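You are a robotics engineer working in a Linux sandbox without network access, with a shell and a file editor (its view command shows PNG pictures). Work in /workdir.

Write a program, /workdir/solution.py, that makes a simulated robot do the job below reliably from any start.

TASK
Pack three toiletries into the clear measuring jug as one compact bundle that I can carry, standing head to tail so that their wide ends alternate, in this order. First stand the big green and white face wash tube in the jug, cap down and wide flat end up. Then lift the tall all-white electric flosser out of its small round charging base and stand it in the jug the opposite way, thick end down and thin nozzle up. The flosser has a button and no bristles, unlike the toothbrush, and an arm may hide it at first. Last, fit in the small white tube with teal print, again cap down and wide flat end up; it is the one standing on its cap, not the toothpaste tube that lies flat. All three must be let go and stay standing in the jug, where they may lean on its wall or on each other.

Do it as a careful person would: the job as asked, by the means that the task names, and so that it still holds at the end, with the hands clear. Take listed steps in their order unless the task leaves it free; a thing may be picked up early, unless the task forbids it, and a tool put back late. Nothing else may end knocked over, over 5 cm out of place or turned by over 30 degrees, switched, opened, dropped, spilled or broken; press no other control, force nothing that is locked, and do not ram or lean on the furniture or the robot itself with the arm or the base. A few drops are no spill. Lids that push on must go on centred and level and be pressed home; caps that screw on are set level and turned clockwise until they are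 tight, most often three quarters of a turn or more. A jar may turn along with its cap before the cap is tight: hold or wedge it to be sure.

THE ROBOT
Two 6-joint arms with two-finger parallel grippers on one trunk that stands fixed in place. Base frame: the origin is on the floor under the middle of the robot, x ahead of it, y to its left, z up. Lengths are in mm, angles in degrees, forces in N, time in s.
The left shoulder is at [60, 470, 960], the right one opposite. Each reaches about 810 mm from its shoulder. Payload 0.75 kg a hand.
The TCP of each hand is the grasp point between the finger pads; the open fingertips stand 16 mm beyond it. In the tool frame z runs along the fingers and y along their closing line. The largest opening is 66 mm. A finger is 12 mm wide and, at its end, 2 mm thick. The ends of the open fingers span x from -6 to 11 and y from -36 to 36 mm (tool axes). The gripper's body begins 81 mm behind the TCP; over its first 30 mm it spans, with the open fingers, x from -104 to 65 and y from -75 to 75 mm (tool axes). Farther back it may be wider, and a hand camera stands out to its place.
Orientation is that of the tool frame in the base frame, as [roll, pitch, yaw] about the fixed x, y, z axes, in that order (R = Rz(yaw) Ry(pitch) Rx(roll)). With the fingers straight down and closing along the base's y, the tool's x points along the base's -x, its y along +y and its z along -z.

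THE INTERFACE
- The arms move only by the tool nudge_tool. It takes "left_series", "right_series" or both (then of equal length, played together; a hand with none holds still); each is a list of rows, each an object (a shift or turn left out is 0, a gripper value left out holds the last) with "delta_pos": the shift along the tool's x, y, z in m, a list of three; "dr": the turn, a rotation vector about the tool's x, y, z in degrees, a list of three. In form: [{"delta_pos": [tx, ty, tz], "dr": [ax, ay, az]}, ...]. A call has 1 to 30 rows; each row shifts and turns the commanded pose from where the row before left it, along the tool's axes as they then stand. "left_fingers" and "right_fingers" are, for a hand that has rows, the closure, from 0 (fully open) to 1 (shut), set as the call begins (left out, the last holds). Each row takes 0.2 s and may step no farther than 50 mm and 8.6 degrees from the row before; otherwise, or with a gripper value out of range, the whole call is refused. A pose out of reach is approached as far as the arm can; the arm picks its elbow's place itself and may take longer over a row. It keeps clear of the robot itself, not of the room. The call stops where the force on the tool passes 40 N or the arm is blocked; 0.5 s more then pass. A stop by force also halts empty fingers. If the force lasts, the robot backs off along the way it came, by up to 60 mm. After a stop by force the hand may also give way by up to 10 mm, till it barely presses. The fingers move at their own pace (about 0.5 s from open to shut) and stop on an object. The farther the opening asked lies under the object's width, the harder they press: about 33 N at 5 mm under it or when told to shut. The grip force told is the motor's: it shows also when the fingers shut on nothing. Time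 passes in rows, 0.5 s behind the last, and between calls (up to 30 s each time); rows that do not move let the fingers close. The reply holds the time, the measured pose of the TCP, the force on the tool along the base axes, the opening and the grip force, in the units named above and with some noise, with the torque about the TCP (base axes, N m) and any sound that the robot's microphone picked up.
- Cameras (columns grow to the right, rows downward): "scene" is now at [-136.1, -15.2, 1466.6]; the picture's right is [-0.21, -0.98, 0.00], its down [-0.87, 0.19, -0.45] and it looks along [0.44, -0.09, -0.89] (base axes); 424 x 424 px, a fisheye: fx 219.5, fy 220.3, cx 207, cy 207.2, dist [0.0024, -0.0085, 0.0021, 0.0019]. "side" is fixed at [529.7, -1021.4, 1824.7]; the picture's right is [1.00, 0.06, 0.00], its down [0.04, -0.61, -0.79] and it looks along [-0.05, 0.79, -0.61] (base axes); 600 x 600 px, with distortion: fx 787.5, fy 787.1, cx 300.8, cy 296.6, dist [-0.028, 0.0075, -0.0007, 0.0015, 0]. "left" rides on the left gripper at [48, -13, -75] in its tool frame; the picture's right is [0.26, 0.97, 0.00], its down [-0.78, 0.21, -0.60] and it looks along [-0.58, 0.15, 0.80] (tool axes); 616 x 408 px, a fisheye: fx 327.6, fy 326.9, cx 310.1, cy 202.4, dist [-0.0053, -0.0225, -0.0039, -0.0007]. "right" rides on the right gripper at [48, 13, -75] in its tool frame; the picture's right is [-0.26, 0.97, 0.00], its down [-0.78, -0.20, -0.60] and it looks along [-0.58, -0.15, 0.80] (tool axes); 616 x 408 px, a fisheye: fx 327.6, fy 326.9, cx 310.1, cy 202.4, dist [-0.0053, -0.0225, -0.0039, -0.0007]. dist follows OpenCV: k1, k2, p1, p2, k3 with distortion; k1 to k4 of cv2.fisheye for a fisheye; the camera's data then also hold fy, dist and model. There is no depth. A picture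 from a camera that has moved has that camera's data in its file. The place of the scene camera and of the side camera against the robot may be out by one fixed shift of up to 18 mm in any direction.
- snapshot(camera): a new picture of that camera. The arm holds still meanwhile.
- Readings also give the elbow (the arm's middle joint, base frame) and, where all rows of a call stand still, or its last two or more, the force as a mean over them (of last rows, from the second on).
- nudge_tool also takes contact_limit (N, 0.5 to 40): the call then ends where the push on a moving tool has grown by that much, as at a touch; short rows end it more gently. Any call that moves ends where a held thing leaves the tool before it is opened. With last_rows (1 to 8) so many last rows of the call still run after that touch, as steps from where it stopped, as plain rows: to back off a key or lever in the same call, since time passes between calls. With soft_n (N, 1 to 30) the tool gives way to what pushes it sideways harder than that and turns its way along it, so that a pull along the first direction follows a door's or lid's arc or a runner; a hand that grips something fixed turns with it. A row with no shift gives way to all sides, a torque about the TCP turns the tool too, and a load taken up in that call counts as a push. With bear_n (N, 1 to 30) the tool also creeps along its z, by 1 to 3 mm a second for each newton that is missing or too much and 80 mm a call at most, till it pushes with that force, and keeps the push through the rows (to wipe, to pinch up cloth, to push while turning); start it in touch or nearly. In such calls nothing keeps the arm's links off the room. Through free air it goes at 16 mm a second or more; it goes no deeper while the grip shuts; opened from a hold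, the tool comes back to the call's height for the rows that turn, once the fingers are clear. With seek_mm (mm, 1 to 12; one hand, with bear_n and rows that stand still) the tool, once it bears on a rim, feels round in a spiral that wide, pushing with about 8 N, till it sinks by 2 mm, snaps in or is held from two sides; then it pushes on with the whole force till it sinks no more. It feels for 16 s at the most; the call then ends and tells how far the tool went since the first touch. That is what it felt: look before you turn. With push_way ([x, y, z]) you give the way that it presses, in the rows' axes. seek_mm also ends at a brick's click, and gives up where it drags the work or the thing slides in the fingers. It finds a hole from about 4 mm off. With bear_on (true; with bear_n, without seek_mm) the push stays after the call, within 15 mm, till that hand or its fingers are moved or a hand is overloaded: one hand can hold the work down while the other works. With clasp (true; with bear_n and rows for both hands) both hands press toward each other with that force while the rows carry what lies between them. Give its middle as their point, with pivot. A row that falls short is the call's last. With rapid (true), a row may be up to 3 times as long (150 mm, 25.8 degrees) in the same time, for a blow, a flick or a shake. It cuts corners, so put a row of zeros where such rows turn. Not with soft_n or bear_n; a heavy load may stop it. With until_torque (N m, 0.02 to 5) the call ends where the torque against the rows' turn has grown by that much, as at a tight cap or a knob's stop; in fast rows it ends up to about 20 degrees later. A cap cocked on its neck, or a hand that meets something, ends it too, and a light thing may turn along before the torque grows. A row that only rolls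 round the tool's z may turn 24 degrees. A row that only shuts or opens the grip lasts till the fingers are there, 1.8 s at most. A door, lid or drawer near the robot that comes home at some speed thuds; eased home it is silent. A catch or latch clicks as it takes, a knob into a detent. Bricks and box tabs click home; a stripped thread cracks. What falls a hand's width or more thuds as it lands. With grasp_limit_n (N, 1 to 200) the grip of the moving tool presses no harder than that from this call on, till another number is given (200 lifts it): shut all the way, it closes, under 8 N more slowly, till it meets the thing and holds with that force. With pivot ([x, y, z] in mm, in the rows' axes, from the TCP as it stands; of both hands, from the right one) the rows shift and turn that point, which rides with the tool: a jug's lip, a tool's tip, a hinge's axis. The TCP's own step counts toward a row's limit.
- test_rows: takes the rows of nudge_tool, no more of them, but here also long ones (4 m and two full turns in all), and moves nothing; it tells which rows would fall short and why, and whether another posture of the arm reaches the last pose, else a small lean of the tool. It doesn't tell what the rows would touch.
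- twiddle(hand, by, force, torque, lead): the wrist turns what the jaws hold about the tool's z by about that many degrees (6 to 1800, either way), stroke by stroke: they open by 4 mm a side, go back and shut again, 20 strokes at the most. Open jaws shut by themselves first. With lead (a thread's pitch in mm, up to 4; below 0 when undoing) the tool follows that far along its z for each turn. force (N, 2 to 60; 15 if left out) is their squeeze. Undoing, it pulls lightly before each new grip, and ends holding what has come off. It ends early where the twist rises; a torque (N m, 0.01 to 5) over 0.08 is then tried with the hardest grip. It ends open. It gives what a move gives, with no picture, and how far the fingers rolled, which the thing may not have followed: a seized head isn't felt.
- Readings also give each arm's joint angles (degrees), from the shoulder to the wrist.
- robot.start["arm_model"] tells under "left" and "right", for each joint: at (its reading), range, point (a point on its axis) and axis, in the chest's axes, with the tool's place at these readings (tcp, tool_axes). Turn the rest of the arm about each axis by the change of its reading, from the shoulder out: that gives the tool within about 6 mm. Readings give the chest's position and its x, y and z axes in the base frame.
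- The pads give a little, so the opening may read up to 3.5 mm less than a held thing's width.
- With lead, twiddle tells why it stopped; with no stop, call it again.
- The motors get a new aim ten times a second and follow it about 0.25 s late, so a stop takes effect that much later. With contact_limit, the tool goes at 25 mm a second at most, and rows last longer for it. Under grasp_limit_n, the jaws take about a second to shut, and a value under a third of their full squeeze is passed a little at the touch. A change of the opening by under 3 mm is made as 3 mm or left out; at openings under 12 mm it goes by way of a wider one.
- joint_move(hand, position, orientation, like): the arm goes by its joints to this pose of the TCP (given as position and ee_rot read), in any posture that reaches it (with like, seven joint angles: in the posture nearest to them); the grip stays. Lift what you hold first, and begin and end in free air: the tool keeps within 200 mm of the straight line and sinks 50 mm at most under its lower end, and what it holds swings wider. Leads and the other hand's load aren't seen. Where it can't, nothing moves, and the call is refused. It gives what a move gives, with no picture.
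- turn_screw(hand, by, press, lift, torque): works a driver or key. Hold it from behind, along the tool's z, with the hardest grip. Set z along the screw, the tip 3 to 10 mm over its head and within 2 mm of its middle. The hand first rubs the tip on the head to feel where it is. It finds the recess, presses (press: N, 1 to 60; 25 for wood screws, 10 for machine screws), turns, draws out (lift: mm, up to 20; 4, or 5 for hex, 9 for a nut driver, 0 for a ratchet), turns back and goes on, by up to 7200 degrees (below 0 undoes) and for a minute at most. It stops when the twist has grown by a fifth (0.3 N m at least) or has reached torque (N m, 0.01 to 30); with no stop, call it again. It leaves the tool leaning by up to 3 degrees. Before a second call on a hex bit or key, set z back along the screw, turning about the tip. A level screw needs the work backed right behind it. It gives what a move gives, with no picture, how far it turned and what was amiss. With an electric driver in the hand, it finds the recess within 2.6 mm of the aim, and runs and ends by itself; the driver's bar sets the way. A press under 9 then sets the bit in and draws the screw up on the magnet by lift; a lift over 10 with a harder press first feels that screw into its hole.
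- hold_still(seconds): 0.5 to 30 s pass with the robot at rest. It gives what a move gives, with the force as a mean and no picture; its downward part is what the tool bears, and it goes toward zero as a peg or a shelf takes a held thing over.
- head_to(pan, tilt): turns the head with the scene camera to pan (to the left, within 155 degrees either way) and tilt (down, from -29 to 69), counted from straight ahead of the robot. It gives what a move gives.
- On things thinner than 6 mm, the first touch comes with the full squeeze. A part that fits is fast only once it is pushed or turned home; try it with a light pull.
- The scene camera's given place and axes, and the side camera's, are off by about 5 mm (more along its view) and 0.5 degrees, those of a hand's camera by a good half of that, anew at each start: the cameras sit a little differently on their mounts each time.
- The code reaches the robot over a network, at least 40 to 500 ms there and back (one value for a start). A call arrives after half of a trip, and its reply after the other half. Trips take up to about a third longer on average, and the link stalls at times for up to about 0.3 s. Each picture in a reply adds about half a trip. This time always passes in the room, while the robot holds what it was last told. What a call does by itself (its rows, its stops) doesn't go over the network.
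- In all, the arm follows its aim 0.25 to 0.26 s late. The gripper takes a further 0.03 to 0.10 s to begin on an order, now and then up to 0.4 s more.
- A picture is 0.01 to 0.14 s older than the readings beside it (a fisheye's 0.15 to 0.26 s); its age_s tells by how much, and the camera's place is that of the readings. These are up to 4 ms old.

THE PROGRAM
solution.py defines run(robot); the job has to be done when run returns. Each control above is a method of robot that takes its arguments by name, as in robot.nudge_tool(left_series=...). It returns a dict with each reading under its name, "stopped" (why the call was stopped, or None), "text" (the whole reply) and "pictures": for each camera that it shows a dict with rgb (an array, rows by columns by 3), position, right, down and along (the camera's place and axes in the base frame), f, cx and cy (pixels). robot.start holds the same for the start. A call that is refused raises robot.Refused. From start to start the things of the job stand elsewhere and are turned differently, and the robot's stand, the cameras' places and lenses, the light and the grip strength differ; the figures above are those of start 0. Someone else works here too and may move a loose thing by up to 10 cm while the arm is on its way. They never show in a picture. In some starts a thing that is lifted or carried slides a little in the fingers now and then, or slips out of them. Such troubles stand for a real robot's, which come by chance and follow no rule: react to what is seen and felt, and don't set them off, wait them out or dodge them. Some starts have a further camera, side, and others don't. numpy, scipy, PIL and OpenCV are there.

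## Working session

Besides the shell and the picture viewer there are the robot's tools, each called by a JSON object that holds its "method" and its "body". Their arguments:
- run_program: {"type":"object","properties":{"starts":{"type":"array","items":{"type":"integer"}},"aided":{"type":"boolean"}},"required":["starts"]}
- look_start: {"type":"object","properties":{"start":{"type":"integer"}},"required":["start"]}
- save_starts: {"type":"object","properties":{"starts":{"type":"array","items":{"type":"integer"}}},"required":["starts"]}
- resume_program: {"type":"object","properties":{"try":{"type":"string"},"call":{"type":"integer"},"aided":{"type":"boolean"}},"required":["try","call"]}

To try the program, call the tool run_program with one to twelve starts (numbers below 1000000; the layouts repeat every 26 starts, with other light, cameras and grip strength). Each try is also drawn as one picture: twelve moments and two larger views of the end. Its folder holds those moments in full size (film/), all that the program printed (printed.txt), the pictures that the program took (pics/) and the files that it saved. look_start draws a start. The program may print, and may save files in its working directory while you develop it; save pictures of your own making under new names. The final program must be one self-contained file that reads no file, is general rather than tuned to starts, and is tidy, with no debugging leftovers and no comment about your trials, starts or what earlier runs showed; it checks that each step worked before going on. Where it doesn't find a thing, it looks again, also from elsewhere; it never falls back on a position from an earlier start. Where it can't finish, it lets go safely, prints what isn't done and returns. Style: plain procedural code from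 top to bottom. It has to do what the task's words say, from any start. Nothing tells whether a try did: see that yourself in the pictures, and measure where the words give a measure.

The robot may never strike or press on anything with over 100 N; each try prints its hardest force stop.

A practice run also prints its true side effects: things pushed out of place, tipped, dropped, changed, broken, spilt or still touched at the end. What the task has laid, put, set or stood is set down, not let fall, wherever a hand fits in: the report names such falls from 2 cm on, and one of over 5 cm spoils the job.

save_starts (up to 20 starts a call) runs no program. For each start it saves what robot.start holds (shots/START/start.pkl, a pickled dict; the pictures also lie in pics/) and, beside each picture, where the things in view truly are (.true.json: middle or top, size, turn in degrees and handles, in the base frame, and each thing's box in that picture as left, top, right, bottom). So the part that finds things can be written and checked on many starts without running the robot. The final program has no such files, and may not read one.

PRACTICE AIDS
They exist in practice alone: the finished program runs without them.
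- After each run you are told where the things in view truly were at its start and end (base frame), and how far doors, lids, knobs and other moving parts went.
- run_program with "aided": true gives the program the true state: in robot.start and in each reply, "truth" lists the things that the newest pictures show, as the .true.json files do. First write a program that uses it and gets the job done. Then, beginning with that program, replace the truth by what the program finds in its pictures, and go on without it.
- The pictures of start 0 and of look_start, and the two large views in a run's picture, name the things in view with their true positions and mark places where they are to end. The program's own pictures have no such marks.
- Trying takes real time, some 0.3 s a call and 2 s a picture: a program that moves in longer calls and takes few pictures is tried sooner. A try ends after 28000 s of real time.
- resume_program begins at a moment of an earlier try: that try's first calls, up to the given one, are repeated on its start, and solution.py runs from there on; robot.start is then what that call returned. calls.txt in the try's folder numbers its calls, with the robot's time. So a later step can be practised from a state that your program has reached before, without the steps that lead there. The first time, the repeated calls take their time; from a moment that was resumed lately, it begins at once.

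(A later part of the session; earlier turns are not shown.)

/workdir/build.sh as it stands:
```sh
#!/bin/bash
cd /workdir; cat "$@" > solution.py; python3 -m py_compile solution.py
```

```bash
cd /workdir && wc -l src/*.py && cat mk.sh ev.sh lg.sh
```

```text
  216 src/a_base.py
  144 src/b_cam.py
  264 src/c_see.py
  315 src/d_plan.py
   90 src/dev.py
  528 src/e_act.py
   35 src/probe1.py
   19 src/probe2.py
   23 src/probe3.py
   21 src/probe4.py
 1655 total
#!/bin/bash
cd /workdir; if [ "$1" = final ]; then ./build.sh src/[a-f]_*.py; else ./build.sh src/[a-f]_*.py src/dev.py; fi
#!/bin/bash
# ev.sh run [pattern]: key events
for r in runs/$1*; do echo "== $r"; grep -E "${2:-PLAN|POLISH|PRINT|MOVED|INJUG|GRIP|STOP|TEXT|END|Error}" $r/dev.txt | sed 's/  */ /g; s/\[ /[/g; s/\. / /g; s/\.\]/]/g; s/ \]/]/g; s/stopped in row//; s/the force on the tool changed by as much as was asked.*/CONTACT/' | cut -c1-170; done
#!/bin/bash
# lg.sh run t0 t1 [width]
awk -v a=$2 -v b=$3 '$1+0>=a && $1+0<=b' runs/$1/dev.txt | sed 's/  */ /g; s/\[ /[/g; s/\. / /g; s/\.\]/]/g; s/ \]/]/g; s/\/follow//; s/true //g; s/c-jug //g; s/ yaw [-0-9.]*//g; s/close_in/ci/; s/pick_flosser/pf/; s/pick_tube/pt/; s/put_in/pi/; s/stopped in row//; s/the force on the tool changed by as much as was asked.*/CONTACT/' | cut -c1-${4:-200}
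```

```bash
cd /workdir && cat src/a_base.py src/b_cam.py
```

```text
"""Pack the face wash, the flosser and the small tube into the measuring jug.

Lengths are in mm and angles in degrees. A pose is a pair (position, rotation matrix).
The dict `job` holds the robot, the state of its arms and what is known about the things.
"""
import itertools

import cv2
import numpy as np
from scipy.sparse import coo_matrix
from scipy.sparse.csgraph import connected_components
from scipy.spatial.transform import Rotation

HANDS = ("left", "right")
OTHER = {"left": "right", "right": "left"}
SIDE = {"left": 1, "right": -1}
UP = np.array([0.0, 0.0, 1.0])
WIDEST = 66.0


# ---------------------------------------------------------------- geometry

def turn(vector):
    """Rotation matrices for rotation vectors given in degrees."""
    vector = np.asarray(vector, float)
    matrices = Rotation.from_rotvec(vector.reshape(-1, 3), degrees=True).as_matrix()
    return matrices.reshape(vector.shape + (3,))


def turn_between(first, second):
    """The rotation vector, in the axes of `first`, that leads to `second`."""
    return Rotation.from_matrix(first.T @ second).as_rotvec(degrees=True)


def about(axis, angle):
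    return turn(np.multiply.outer(angle, np.eye(3)[axis]))


def apply(matrix, vector):
    return np.einsum("...ij,...j->...i", matrix, vector)


def length(vector):
    return np.sqrt(np.sum(np.square(vector), axis=-1))


def unit(vector):
    return vector / np.maximum(length(vector), 1e-9)[..., None]


def bearing(vector):
    return np.degrees(np.arctan2(vector[..., 1], vector[..., 0]))


def wrapped(angle, period=360):
    return (angle + period / 2) % period - period / 2


def pointing(heading, dip):
    """Tool axes with the fingers along `heading`, `dip` below level, closing level."""
    return about(2, heading) @ about(1, np.asarray(dip) + 90)


def between(start, end, count):
    """`count` poses evenly spaced after `start`, the last of them being `end`."""
    share = np.arange(1, count + 1)[:, None] / count
    positions = start[0] + share * (end[0] - start[0])
    return list(zip(positions, start[1] @ turn(share * turn_between(start[1], end[1]))))


def in_steps(start, goals, step):
    """Poses that lead from `start` through the goals in steps of at most `step` mm and `step` / 5 degrees."""
    poses = [start]
    for goal in goals:
        size = max(length(goal[0] - poses[-1][0]), 5 * length(turn_between(poses[-1][1], goal[1])), 1e-3)
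        poses += between(poses[-1], goal, int(np.ceil(size / step)))
    return poses[1:]


# ---------------------------------------------------------------- the arms

LEAST_ELBOW_BEND = 21.0
# Degrees by which each joint trails its aim for each mm of its lever, as its angle falls and as it rises.
TRAIL = np.array([[-0.0008, -0.0040, -0.0024, -0.0012, -0.0014, -0.0012], [0.0008, 0, 0, 0.0012, 0.0006, 0.0012]])


def joint_lines(job, hand, reply):
    """The direction of each of the six joints' axes and a point on it, in the base frame."""
    model = job["robot"].start["arm_model"][hand]
    rotation, shift = np.eye(3), np.array(reply["chest position"], float)
    axes, points = [], []
    changes = np.array(reply[hand + "_joint angles"]) - model["at"]
    for axis, point, change in zip(np.array(model["axis"]), np.array(model["point"]), changes):
        if axis.any():
            axes.append(rotation @ axis)
            points.append(rotation @ point + shift)
            step = turn(axis * change)
            shift = shift + rotation @ (point - step @ point)
            rotation = rotation @ step
    return np.array(axes), np.array(points)


def correction(axes, points, offsets):
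    """The rigid motion (rotation, shift) that takes the hand as read to the hand as it is."""
    steps = turn(axes * offsets[..., :6, None])
    rotation, shift = np.eye(3), np.zeros(3)
    for joint in range(6):
        step, point = steps[..., joint, :, :], points[..., joint, :]
        shift = shift + apply(rotation, point - apply(step, point))
        rotation = rotation @ step
    return rotation, shift


def take_readings(job, reply):
    job["reply"] = reply
    for hand in HANDS:
        arm = job[hand]
        angles = Rotation.from_euler("xyz", reply[hand + "_ee_rot"], degrees=True)
        arm["read"] = np.array(reply[hand + "_position"], float), angles.as_matrix()
        arm["axes"], arm["points"] = joint_lines(job, hand, reply)
        limits = np.array(job["robot"].start["arm_model"][hand]["range"]) + [5, -5]
        limits[3, 0] = LEAST_ELBOW_BEND
        arm["leeway"] = np.delete(limits - np.array(reply[hand + "_joint angles"])[:, None], 2, axis=0)
        arm["opening"] = reply[hand + "_opening"]
    return reply


def turned(arm, changes):
    """The pose that would be read after these changes of the joints' angles."""
    rotation, shift = correction(arm["axes"], arm["points"], changes)
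    return apply(rotation, arm["read"][0]) + shift, rotation @ arm["read"][1]


def where(job, hand):
    """The pose at which the hand truly is."""
    return turned(job[hand], job[hand]["offsets"])


def changes_for(arm, pose, guess):
    """The changes of the joints' angles, near `guess`, that bring the hand closest to a pose."""
    for _ in range(6):
        positions, axes = turned(arm, guess + 0.01 * np.eye(7, 6))
        errors = np.c_[positions - pose[0], 4 * Rotation.from_matrix(axes @ pose[1].T).as_rotvec(degrees=True)]
        if length(errors[6]) < 0.1:
            break
        slope = (errors[:6] - errors[6]) / 0.01
        guess = guess - np.linalg.solve(slope @ slope.T + 0.05 * np.eye(6), slope @ errors[6])
        guess = np.clip(guess, *arm["leeway"].T)
    return guess


def levers(arm, changes):
    """How far out the hand's weight hangs from each joint; a joint's friction grows with that."""
    positions, _ = turned(arm, changes + np.eye(7, 6))
    return np.maximum(np.degrees(np.abs(positions[:6, 2] - positions[6, 2])) - 50, 150)


def reset_aim(job, hand):
    """Make the pose that is read the motors' aim."""
    arm, reply = job[hand], job["reply"]
    arm["aim"] = arm["read"]
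    take_readings(job, job["robot"].joint_move(hand=hand, position=reply[hand + "_position"],
                                               orientation=reply[hand + "_ee_rot"], like=reply[hand + "_joint angles"]))


def send(job, hand, aims, step):
    """Lead the motors' aim through these poses, and wait for the arm. Returns why it was stopped, or None."""
    arm, rows = job[hand], []
    for pose in in_steps(arm["aim"], aims, step):
        rows.append({"delta_pos": (arm["aim"][1].T @ (pose[0] - arm["aim"][0]) / 1000).tolist(),
                     "dr": turn_between(arm["aim"][1], pose[1]).tolist()})
        arm["aim"] = pose
    rows += [{}] * 3
    for first in range(0, len(rows), 30):
        reply = take_readings(job, job["robot"].nudge_tool(**{hand + "_series": rows[first:first + 30]}))
        if reply["stopped"]:
            arm["aim"] = arm["read"]
            return reply["stopped"]
        if "as far as the arm can" in reply["text"]:
            reset_aim(job, hand)
            return "out of reach"
    return None


def drive(job, hand, poses, step):
    """Move the hand through true poses. Returns why the move was stopped, or None.

    Each joint is aimed ahead by as much as it has been seen to trail when it turns that way.
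    """
    arm = job[hand]
    wanted, angles, aims = arm["offsets"][:6], np.zeros(6), []
    for pose in in_steps(where(job, hand), poses, step):
        wanted = changes_for(arm, pose, wanted)
        change = wanted - arm["offsets"][:6] - angles
        change[np.abs(change) < 0.08] = 0
        arm["rising"] = np.where(change == 0, arm["rising"], change > 0)
        lead = arm["trail"][arm["rising"], range(6)] * levers(arm, angles)
        if not aims:
            aims.append(turned(arm, lead))
        for part in np.linspace(0, change, int(np.abs(change).max() // 7) + 2)[1:]:
            aims.append(turned(arm, angles + part + lead))
        angles = angles + change
    stopped = send(job, hand, aims, np.clip(1.4 * step, 14, 42))
    if not stopped:
        trail = changes_for(arm, arm["aim"], np.zeros(6)) / levers(arm, np.zeros(6))
        known = arm["trail"][arm["rising"], range(6)]
        arm["trail"][arm["rising"], range(6)] += 0.65 * np.clip(trail - known, -0.004, 0.004)
    return stopped


def set_fingers(job, hand, opening):
    closure = float(np.clip(1 - opening / WIDEST, 0, 1))
    orders = {hand + "_series": [{}, {}], hand + "_fingers": closure}
    reply = take_readings(job, job["robot"].nudge_tool(**orders))
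    if reply["stopped"]:
        job[hand]["aim"] = job[hand]["read"]

# ---------------------------------------------------------------- cameras

def photograph(job, hand):
    """A picture from a hand's camera, with the posture in which the arm took it."""
    view = dict(job["robot"].snapshot(camera=hand)["pictures"][hand], hand=hand)
    view.update({key: job[hand][key] for key in ("read", "axes", "points", "opening")})
    view["frame"] = np.array([view["right"], view["down"], view["along"]], float).T
    view["place"], view["sight"] = camera_poses([view], job[hand]["offsets"][None])
    view["place"], view["sight"] = view["place"][0], view["sight"][0]
    return view


def camera_poses(views, offsets):
    """True places and axes of cameras. Offsets: six joints, the mount's turn, the mount's shift."""
    axes, points, place, frame = (np.array([view[key] for view in views], float)
                                  for key in ("axes", "points", "position", "frame"))
    tool = np.array([view["read"][1] for view in views])
    rotation, shift = correction(axes, points, offsets)
    return (apply(rotation, place + apply(tool, offsets[:, 9:])) + shift,
            rotation @ turn(apply(tool, offsets[:, 6:9])) @ frame)


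def lens(view, angle):
    square, (k1, k2, k3, k4) = angle * angle, map(float, view["dist"])
    return 1 + square * (k1 + square * (k2 + square * (k3 + square * k4)))


def project(view, points):
    """Columns and rows at which points of the base frame show in a fisheye picture."""
    x, y, z = np.moveaxis(((points - view["place"]) @ view["sight"]).astype(np.float32), -1, 0)
    radius = np.hypot(x, y) + 1e-6
    angle = np.minimum(np.arctan2(radius, z), 1.3)
    scale = angle * lens(view, angle) / radius
    return np.float32(view["cx"] + view["f"] * scale * x), np.float32(view["cy"] + view["fy"] * scale * y)


def pixel_rays(view, pixels):
    """Unit directions, in the camera's axes, along which pixels look."""
    flat = (pixels - [view["cx"], view["cy"]]) / [view["f"], view["fy"]]
    angle = radius = length(flat)
    for _ in range(8):
        angle = radius / lens(view, angle)
    return np.column_stack([unit(flat) * np.sin(angle)[:, None], np.cos(angle)])


# ---------------------------------------------------------------- calibration

OFFSET_SPREAD = np.array([1, 0.7, 0.7, 3, 3, 3, 0.3, 0.3, 0.3, 2.5, 2.5, 2.5])


def matched_features(job, views):
    """Features of all views as rays and view numbers, and the pairs of them that look alike."""
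    sift, matcher = cv2.SIFT_create(contrastThreshold=0.015), cv2.BFMatcher()
    pixels, looks = [], []
    for view in views:
        grey = cv2.cvtColor(view["rgb"], cv2.COLOR_RGB2GRAY)
        keys, look = sift.detectAndCompute(grey, job[view["hand"]]["unhidden"])
        pixels.append(np.array([key.pt for key in keys]))
        looks.append(np.sqrt(look / look.sum(axis=1, keepdims=True)))
    counts = [len(found) for found in pixels]
    first = np.cumsum([0] + counts)
    pairs = []
    for i, j in itertools.combinations(range(len(views)), 2):
        for best, second in matcher.knnMatch(looks[i], looks[j], k=2):
            moved = length(pixels[i][best.queryIdx] - pixels[j][best.trainIdx]) > 4
            if best.distance < 0.85 * second.distance and moved:
                pairs.append((first[i] + best.queryIdx, first[j] + best.trainIdx))
    rays = np.concatenate([pixel_rays(view, found) for view, found in zip(views, pixels)])
    return rays, np.repeat(np.arange(len(views)), counts), np.array(pairs)


def robust_steps(errors, guess, spread, scale):
    """Gauss-Newton steps on errors in pixels, of which those far over `scale` hardly count."""
    for _ in range(3):
        error = errors(guess)
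        slope = np.array([errors(guess + 1e-3 * way) - error for way in np.eye(len(guess))]) / 1e-3
        weight = (2 / scale / (1 + (error / scale) ** 2)) ** 2
        normal = (slope * weight) @ slope.T + np.diag(spread ** -2.0)
        guess = guess - np.linalg.solve(normal, slope @ (weight * error) + guess / spread ** 2)
    return guess


def triangulate(places, rays, track, weight):
    across = (np.eye(3) - rays[:, :, None] * rays[:, None, :]) * weight[:, None, None]
    normal, side = np.zeros((track.max() + 1, 3, 3)), np.zeros((track.max() + 1, 3))
    np.add.at(normal, track, across)
    np.add.at(side, track, apply(across, places))
    return np.linalg.solve(normal + 1e-12 * np.eye(3), side[..., None])[..., 0]


def calibrate(job, views):
    """Find the joints' and camera mounts' offsets, and the counter's height, from the views.

    The offsets are those under which the lines of sight to the same features meet.
    Returns how many lines of sight agree.
    """
    for hand in HANDS:
        brightest = np.max([view["rgb"].max(axis=2) for view in views if view["hand"] == hand], axis=0)
        job[hand]["unhidden"] = cv2.erode(np.uint8(brightest > 75), np.ones((7, 7)))
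    rays, owner, pairs = matched_features(job, views)
    arm_of = [HANDS.index(view["hand"]) for view in views]
    focal = views[0]["f"]

    def sight_lines(guess, chosen):
        places, sights = camera_poses(views, guess[:24].reshape(2, 12)[arm_of])
        return places[owner[chosen]], apply(sights[owner[chosen]], rays[chosen])

    def pair_errors(guess):
        places, lines = sight_lines(guess, pairs)
        normals = np.cross(unit(places[:, 1] - places[:, 0])[:, None], lines)
        return focal * np.sum(normals[:, 0] * lines[:, 1], axis=1) / length(normals.reshape(-1, 6))

    def track_errors(guess):
        places, lines = sight_lines(guess, chosen)
        points = triangulate(places, lines, track, weight)
        misses = focal * np.cross(points[track] - places, lines) / depth[:, None]
        heights = points[on_counter, 2] - job["counter"] - guess[24]
        return np.r_[misses[usable].ravel(), heights / 3]

    guess, spread = np.zeros(25), np.r_[OFFSET_SPREAD, OFFSET_SPREAD, 20]
    for scale in (20, 10, 5, 3, 1.5):
        guess = robust_steps(pair_errors, guess, spread, scale)
    pairs = pairs[np.abs(pair_errors(guess)) < 2]
    links = coo_matrix((np.ones(len(pairs)), pairs.T), shape=(len(rays), len(rays)))
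    chosen = np.unique(pairs)
    track = np.unique(connected_components(links, directed=False)[1][chosen], return_inverse=True)[1]
    weight = np.ones(len(track))
    for scale in (10, 6, 4, 2.5, 1.5, 1):
        places, lines = sight_lines(guess, chosen)
        points = triangulate(places, lines, track, weight)
        depth = np.sum((points[track] - places) * lines, axis=1)
        usable, depth = (depth > 80) & (depth < 2500), np.clip(depth, 80, 2500)
        miss = focal * length(np.cross(points[track] - places, lines)) / depth
        weight = (400 / depth) ** 2 / (1 + (miss / scale) ** 2)
        on_counter = np.abs(points[:, 2] - job["counter"] - guess[24]) < 4 * scale
        on_counter &= (points[:, 0] > 200) & (points[:, 0] < 600)
        guess = robust_steps(track_errors, guess, spread, scale)
    job["left"]["offsets"], job["right"]["offsets"] = guess[:12], guess[12:24]
    job["counter"] += guess[24]
    for view, place, sight in zip(views, *camera_poses(views, guess[:24].reshape(2, 12)[arm_of])):
        view["place"], view["sight"] = place, sight
    return int(np.sum(usable & (miss < 1)))
```

```bash
cd /workdir && cat src/c_see.py
```

```text
# ---------------------------------------------------------------- the things

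# Each thing's frame has its origin in the middle of its foot and z along its axis; x runs along
# a tube's flat end or toward the jug's handle. A profile lists height, half width, half thickness.
PROFILE = {
    "face wash": np.array([[0, 18.5, 18.5], [22, 18.5, 18.5], [26, 19.5, 19.5], [133, 30.5, 1.5], [140, 31, 1]]),
    "small tube": np.array([[0, 12, 12], [18, 12, 12], [21, 13, 13], [106, 19.5, 1.3], [112, 20, 1]]),
    "flosser": np.array([[0, 15.5, 15.5], [90, 15.2, 15.2], [158, 13.5, 13.5], [164, 10, 10], [169, 5, 5],
                         [212, 3, 3], [237, 2.5, 2.5]]),
    "jug": np.array([[0, 47, 47], [145, 59.7, 59.7]]),
}
TUBES = ("face wash", "small tube")
JUG_FLOOR = 4.0
JUG_HANDLE = np.array([[58, 0, 130], [84, 0, 132], [96, 0, 120], [96, 0, 45]], float)
JUG_SPOUT = 72.0
FLOSSER_SEAT = 17.0


def height_of(name):
    return PROFILE[name][-1, 0]


def section(name, heights):
    """Half width and half thickness of a thing at these heights."""
    return [np.interp(heights, PROFILE[name][:, 0], PROFILE[name][:, column]) for column in (1, 2)]


def placed(pose, points):
    """Points of a thing's frame in the base frame; poses and points may both be many."""
    return pose[0][..., None, :] + points @ np.swapaxes(pose[1], -1, -2)


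# ---------------------------------------------------------------- finding things

def add_evidence(job, view):
    """Add maps of edge direction and of colour to a view; they are blank where the fingers hide it."""
    colour = np.sqrt(view["rgb"].astype(np.float32))
    seen = job[view["hand"]]["unhidden"].astype(np.float32)
    smooth = cv2.GaussianBlur(colour, (0, 0), 1.0)
    across, down = (cv2.Sobel(smooth, -1, dx, 1 - dx, scale=1 / 8) for dx in (1, 0))
    xx, xy, yy = (cv2.GaussianBlur(np.mean(product, axis=2), (0, 0), 1.0)
                  for product in (across * across, across * down, down * down))
    strength = xx + yy
    scale = seen / (0.6 * strength + 0.4 * cv2.dilate(strength, np.ones((5, 5))) + 0.04 ** 2)
    view["edges"] = np.dstack([(xx - yy) * scale, 2 * xy * scale])
    white = np.median(colour[(seen > 0) & (colour.sum(axis=2) > np.median(colour[seen > 0].sum(axis=1)))], axis=0)
    red, green, blue = np.moveaxis(cv2.GaussianBlur(colour / white, (0, 0), 0.7), 2, 0)
    view["face wash"] = seen * np.clip(np.minimum(green - red + 0.01, green - blue - 0.01) / 0.06, 0, 1)
    teal = np.minimum(green - red, blue - red - 0.6 * np.maximum(green - blue, 0))
    view["small tube"] = seen * np.clip((teal - 0.005) / 0.06, 0, 1)
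    for name in TUBES:
        patches = cv2.morphologyEx(view[name], cv2.MORPH_TOPHAT, np.ones((61, 61)))
        view[name + " marks"] = cv2.dilate(patches, np.ones((5, 5)))
    view["seen"] = seen
    return view


def partly_hidden(view, name, spot, others):
    """The view made blank where any of the others stands before the thing on `spot`."""
    clear = np.ones_like(view["seen"])
    for other, pose in others.items():
        if other != name and length(pose[0] - view["place"]) < length(spot - view["place"]):
            rings = np.array([arc(1, z, 0, 165, 12) * [wide, thick, 1] for z, wide, thick in PROFILE[other]])
            pixels = np.int32(np.stack(project(view, placed(pose, rings)), axis=-1))
            for lower, upper in zip(pixels, pixels[1:]):
                cv2.fillConvexPoly(clear, cv2.convexHull(np.r_[lower, upper]), 0)
    clear = cv2.erode(clear, np.ones((3, 3)))
    blanked = {key: view[key] * clear for key in ("seen",) + TUBES}
    return {**view, **blanked, "edges": view["edges"] * clear[..., None]}


def sample(picture, columns, rows):
    shape = columns.shape
    values = cv2.remap(picture, columns.reshape(len(columns), -1), rows.reshape(len(rows), -1), cv2.INTER_LINEAR)
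    return values.reshape(shape + picture.shape[2:])


def along_edges(view, pose, line):
    """Summed agreement of a view's edges with a line of points, and the count of its pieces in sight."""
    columns, rows = project(view, placed(pose, line))
    dx, dy = np.diff(columns), np.diff(rows)
    middle = columns[:, :-1] + dx / 2, rows[:, :-1] + dy / 2
    edges, square = sample(view["edges"], *middle), dx * dx + dy * dy + 1e-6
    weight = np.minimum(np.sqrt(square) / 8, 1)
    agree = ((dy * dy - dx * dx) * edges[..., 0] - 2 * dx * dy * edges[..., 1]) / square
    return np.array([np.sum(weight * agree, axis=1), np.sum(weight * sample(view["seen"], *middle), axis=1)])


def coloured(view, pose, name, inside, outside):
    """Summed excess of a thing's colour at the points `inside` over that at their points `outside`."""
    pixels = project(view, placed(pose, inside))
    around = np.mean([sample(view[name], *project(view, placed(pose, points))) for points in outside], axis=0)
    seen = sample(view["seen"], *pixels)
    return np.array([np.sum(sample(view[name], *pixels) - seen * around, axis=1), np.sum(seen, axis=1)])


def arc(radius, height, middle, spread, count):
    angles = np.radians(np.asarray(middle)[..., None] + np.linspace(-spread, spread, count))
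    return np.stack([radius * np.cos(angles), radius * np.sin(angles), height + 0 * angles], axis=-1)


def outline(name, toward, heights):
    """The two side lines of a thing's outline, seen from the bearing `toward` of its frame."""
    wide, thick = section(name, heights)
    x, y = (part(np.radians(toward + 90))[:, None] for part in (np.cos, np.sin))
    size = np.hypot(wide * x, thick * y)
    return [np.stack([side * wide ** 2 * x / size, side * thick ** 2 * y / size, heights + 0 * x], axis=-1)
            for side in (1, -1)]


def agreement(view, name, pose):
    """How well a view shows the thing at each of many poses: the score, and the most it could be."""
    eye = apply(np.swapaxes(pose[1], -1, -2), view["place"] - pose[0])
    toward, top, foot = bearing(eye), height_of(name), PROFILE[name][0, 1]
    lines = outline(name, toward, np.linspace(4, top - 8, 31 if name == "flosser" else 13))
    if name == "jug":
        lines += [arc(PROFILE[name][-1, 1], top, 0, 150, 31), arc(foot, 1, toward, 80, 13)]
        lines += [arc(foot - 2, JUG_FLOOR, toward + 180, 70, 7)]
    elif name == "flosser":
        lines += 2 * [*outline(name, toward, PROFILE[name][2:5, 0]), arc(foot, 1, toward, 70, 5)]
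    if name not in TUBES:
        return sum(along_edges(view, pose, line) for line in lines)
    half = PROFILE[name][-1, 1]
    strip = np.outer(np.linspace(2 - half, half - 2, 12), [1, 0, 0]) + (top - 2.5) * UP
    lines += [strip[::2], arc(foot, 0, toward, 70, 5)]
    total = sum(along_edges(view, pose, line) for line in lines)
    across = 6 * unit(np.cross(eye - top * UP, [1, 0, 0]))[:, None]
    total += 2 * coloured(view, pose, name, strip, [strip + across, strip - across])
    ends = strip[[0, -1]]
    total += 2 * coloured(view, pose, name, ends, [ends + [[-5, 0, 0], [5, 0, 0]]])
    if name == "face wash":
        beside = np.concatenate(outline(name, toward, np.array([8.0, 12.0, 16.0])), axis=1)
        total += 2 * coloured(view, pose, name, beside * [0.8, 0.8, 1], [beside * [1.25, 1.25, 1]])
    return total


def standing(values):
    """Poses from rows of x, y, z, turn about the upright, and lean toward x and y."""
    leans = np.column_stack([-values[:, 5], values[:, 4], 0 * values[:, 5]])
    return values[:, :3], turn(leans) @ about(2, values[:, 3])


def minimise(cost, guess, spread, rounds=12, size=200):
    """Search for the row of numbers with the least cost, by drawing ever closer round the best ones."""
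    random = np.random.default_rng(0)
    trials = np.atleast_2d(guess)
    steps = random.normal(size=(size, trials.shape[1])) * spread
    for _ in range(rounds):
        trials = np.r_[trials, trials[random.integers(len(trials), size=size)] + steps]
        costs = cost(trials)
        order = np.argsort(costs)[:size // 8]
        trials, least = trials[order], costs[order[0]]
        first, second = random.integers(len(trials), size=(2, size))
        spread = 0.7 * np.asarray(spread)
        steps = 0.7 * (trials[first] - trials[second]) + random.normal(size=steps.shape) * spread
    return trials[0], least


def best_fit(cost, trials, spread):
    """The row with the least cost that is found round the best few of many trial rows."""
    costs = np.concatenate([cost(part) for part in np.array_split(trials, len(trials) // 4000 + 1)])
    fits = []
    for _ in range(4):
        seed = trials[np.argmin(costs)]
        costs[length((trials - seed) * [1, 1, 0, 0, 2, 2]) < 15] = np.inf
        fits.append(minimise(cost, seed, spread, 8, 120))
    return min(fits, key=lambda fit: fit[1])[0]


def score_of(views, name, pose):
    return sum(agreement(view, name, pose) for view in views)


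def share_seen(views, name, pose):
    """How much of what the views should show of a thing at this pose they do show."""
    score, most = score_of(views, name, (pose[0][None], pose[1][None]))[:, 0]
    return score / (most + 10)


def one_pose(poses):
    return poses[0][0], poses[1][0]


def most_marked(name, views, poses):
    """The order of many poses by how much of a tube's colour the views show at its two ends."""
    ends = placed(poses, np.outer([20, height_of(name) - 2.5], UP))
    return np.argsort(-sum(sample(view[name + " marks"], *project(view, ends)).sum(axis=1) for view in views))


def locate(name, views, low, high, base):
    """The pose that fits best of an upright thing with its foot at height `base` between two corners."""
    grid = np.stack(np.meshgrid(np.arange(low[0], high[0], 4.0), np.arange(low[1], high[1], 4.0)), axis=-1)
    trials = np.zeros((grid.size // 2, 6))
    trials[:, :2], trials[:, 2] = grid.reshape(-1, 2), base
    if name in TUBES:
        trials = np.repeat(trials[most_marked(name, views, standing(trials))[:400]], 15, axis=0)
        trials[:, 3] = 12 * (np.arange(len(trials)) % 15)
    best = best_fit(lambda rows: -score_of(views, name, standing(rows))[0], trials, [3, 3, 0, 8 * (name in TUBES), 0, 0])
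    if name == "jug":
        best[3] = handle_bearing(views, best)
    return one_pose(standing(best[None]))


def locate_lying(name, views, low, high, base):
    """The pose that fits best of a tube that lies on one of its faces, with its middle between two corners."""
    half = height_of(name) / 2
    (start, _, thick), (end, _, thin) = PROFILE[name][2:4]
    level, tilt = base + section(name, half)[1], 90 + np.degrees(np.arctan2(thick - thin, end - start))

    def poses(rows):
        axes = about(2, rows[:, 3]) @ about(1, rows[:, 4]) @ about(2, 90)
        return rows[:, :3] - half * axes[:, :, 2], axes

    grid = np.meshgrid(np.arange(low[0], high[0], 5.0), np.arange(low[1], high[1], 5.0), level, 0, tilt, 0)
    grid, trials = np.stack(grid, axis=-1).reshape(-1, 6), []
    for heading in range(0, 360, 8):
        rows = grid + [0, 0, 0, heading, 0, 0]
        trials.append(rows[most_marked(name, views, poses(rows))[:200]])
    best = best_fit(lambda rows: -score_of(views, name, poses(rows))[0], np.concatenate(trials), [3, 3, 1, 3, 1.5, 0])
    return one_pose(poses(best[None]))


def locate_in_jug(name, views, jug, expected):
    """The pose that fits best of a thing that stands or leans in the jug, if in doubt near the expected one."""
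    radius, top = PROFILE[name][0, 1], min(height_of(name), height_of("jug"))
    rim = np.array([[x, 0, top] for x in (-1, 1)]) * [section(name, top)[0] - section(name, top)[1], 1, 1]
    floor_room, rim_room = section("jug", np.array([0, top]))[0] - [radius, section(name, top)[1]]

    def poses(rows):
        foot, axes = standing(rows)
        return foot + np.outer(JUG_FLOOR + radius * length(axes[:, :2, 2]), UP), axes

    def cost(rows):
        pose = poses(rows)
        beyond = np.maximum(length(rows[:, :2] - jug[:2]) - floor_room, 0)
        beyond += np.maximum(length(placed(pose, rim)[..., :2] - jug[:2]).max(axis=1) - rim_room, 0)
        shift = length((rows - known) * [1, 1, 0, 0.3, 2, 2])
        return beyond ** 2 / 3 + 4 * np.log1p(shift / 8) - score_of(views, name, pose)[0]

    spot = expected[0] if length(expected[0][:2] - jug[:2]) < floor_room + 10 else jug
    known = np.r_[spot[:2], jug[2], bearing(expected[1][:, 0]), np.degrees(np.arcsin(expected[1][:2, 2]))]
    random = np.random.default_rng(0)
    scatter = np.array([[3, 3, 0, 6, 2, 2], [8, 8, 0, 25, 6, 6], [22, 22, 0, 60, 18, 18]])
    trials = known + random.normal(size=(30000, 6)) * np.repeat(scatter, [500, 4500, 25000], axis=0)
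    tops = trials[:, :2] + top * np.sin(np.radians(trials[:, 4:]))
    trials = trials[(length(trials[:, :2] - jug[:2]) < floor_room + 3) & (length(tops - jug[:2]) < rim_room + 3)]
    return one_pose(poses(best_fit(cost, np.r_[known[None], trials], [2, 2, 0, 6 * (name in TUBES), 1.5, 1.5])[None]))


def handle_bearing(views, jug):
    """The bearing of the jug's handle, from the edges of the handle and of the spout opposite it."""
    trials = np.tile(jug, (90, 1))
    trials[:, 3] = np.arange(90) * 4
    top = height_of("jug")
    lines = [np.linspace([-50, side * 33, top], [-JUG_SPOUT, 0, top], 6) for side in (1, -1)]
    for side, (out, up) in itertools.product((-7, 7), ((101, 137), (93, 129))):
        lines += [np.linspace([62, side, up], [out - 12, side, up], 4),
                  np.linspace([out, side, up - 14], [out - 4, side, 45], 9)]
    weights = [2, 2] + [0.5] * 8
    score = sum(weight * along_edges(view, standing(trials), line)[0]
                for view in views for weight, line in zip(weights, lines))
    return trials[np.argmax(score), 3]
```

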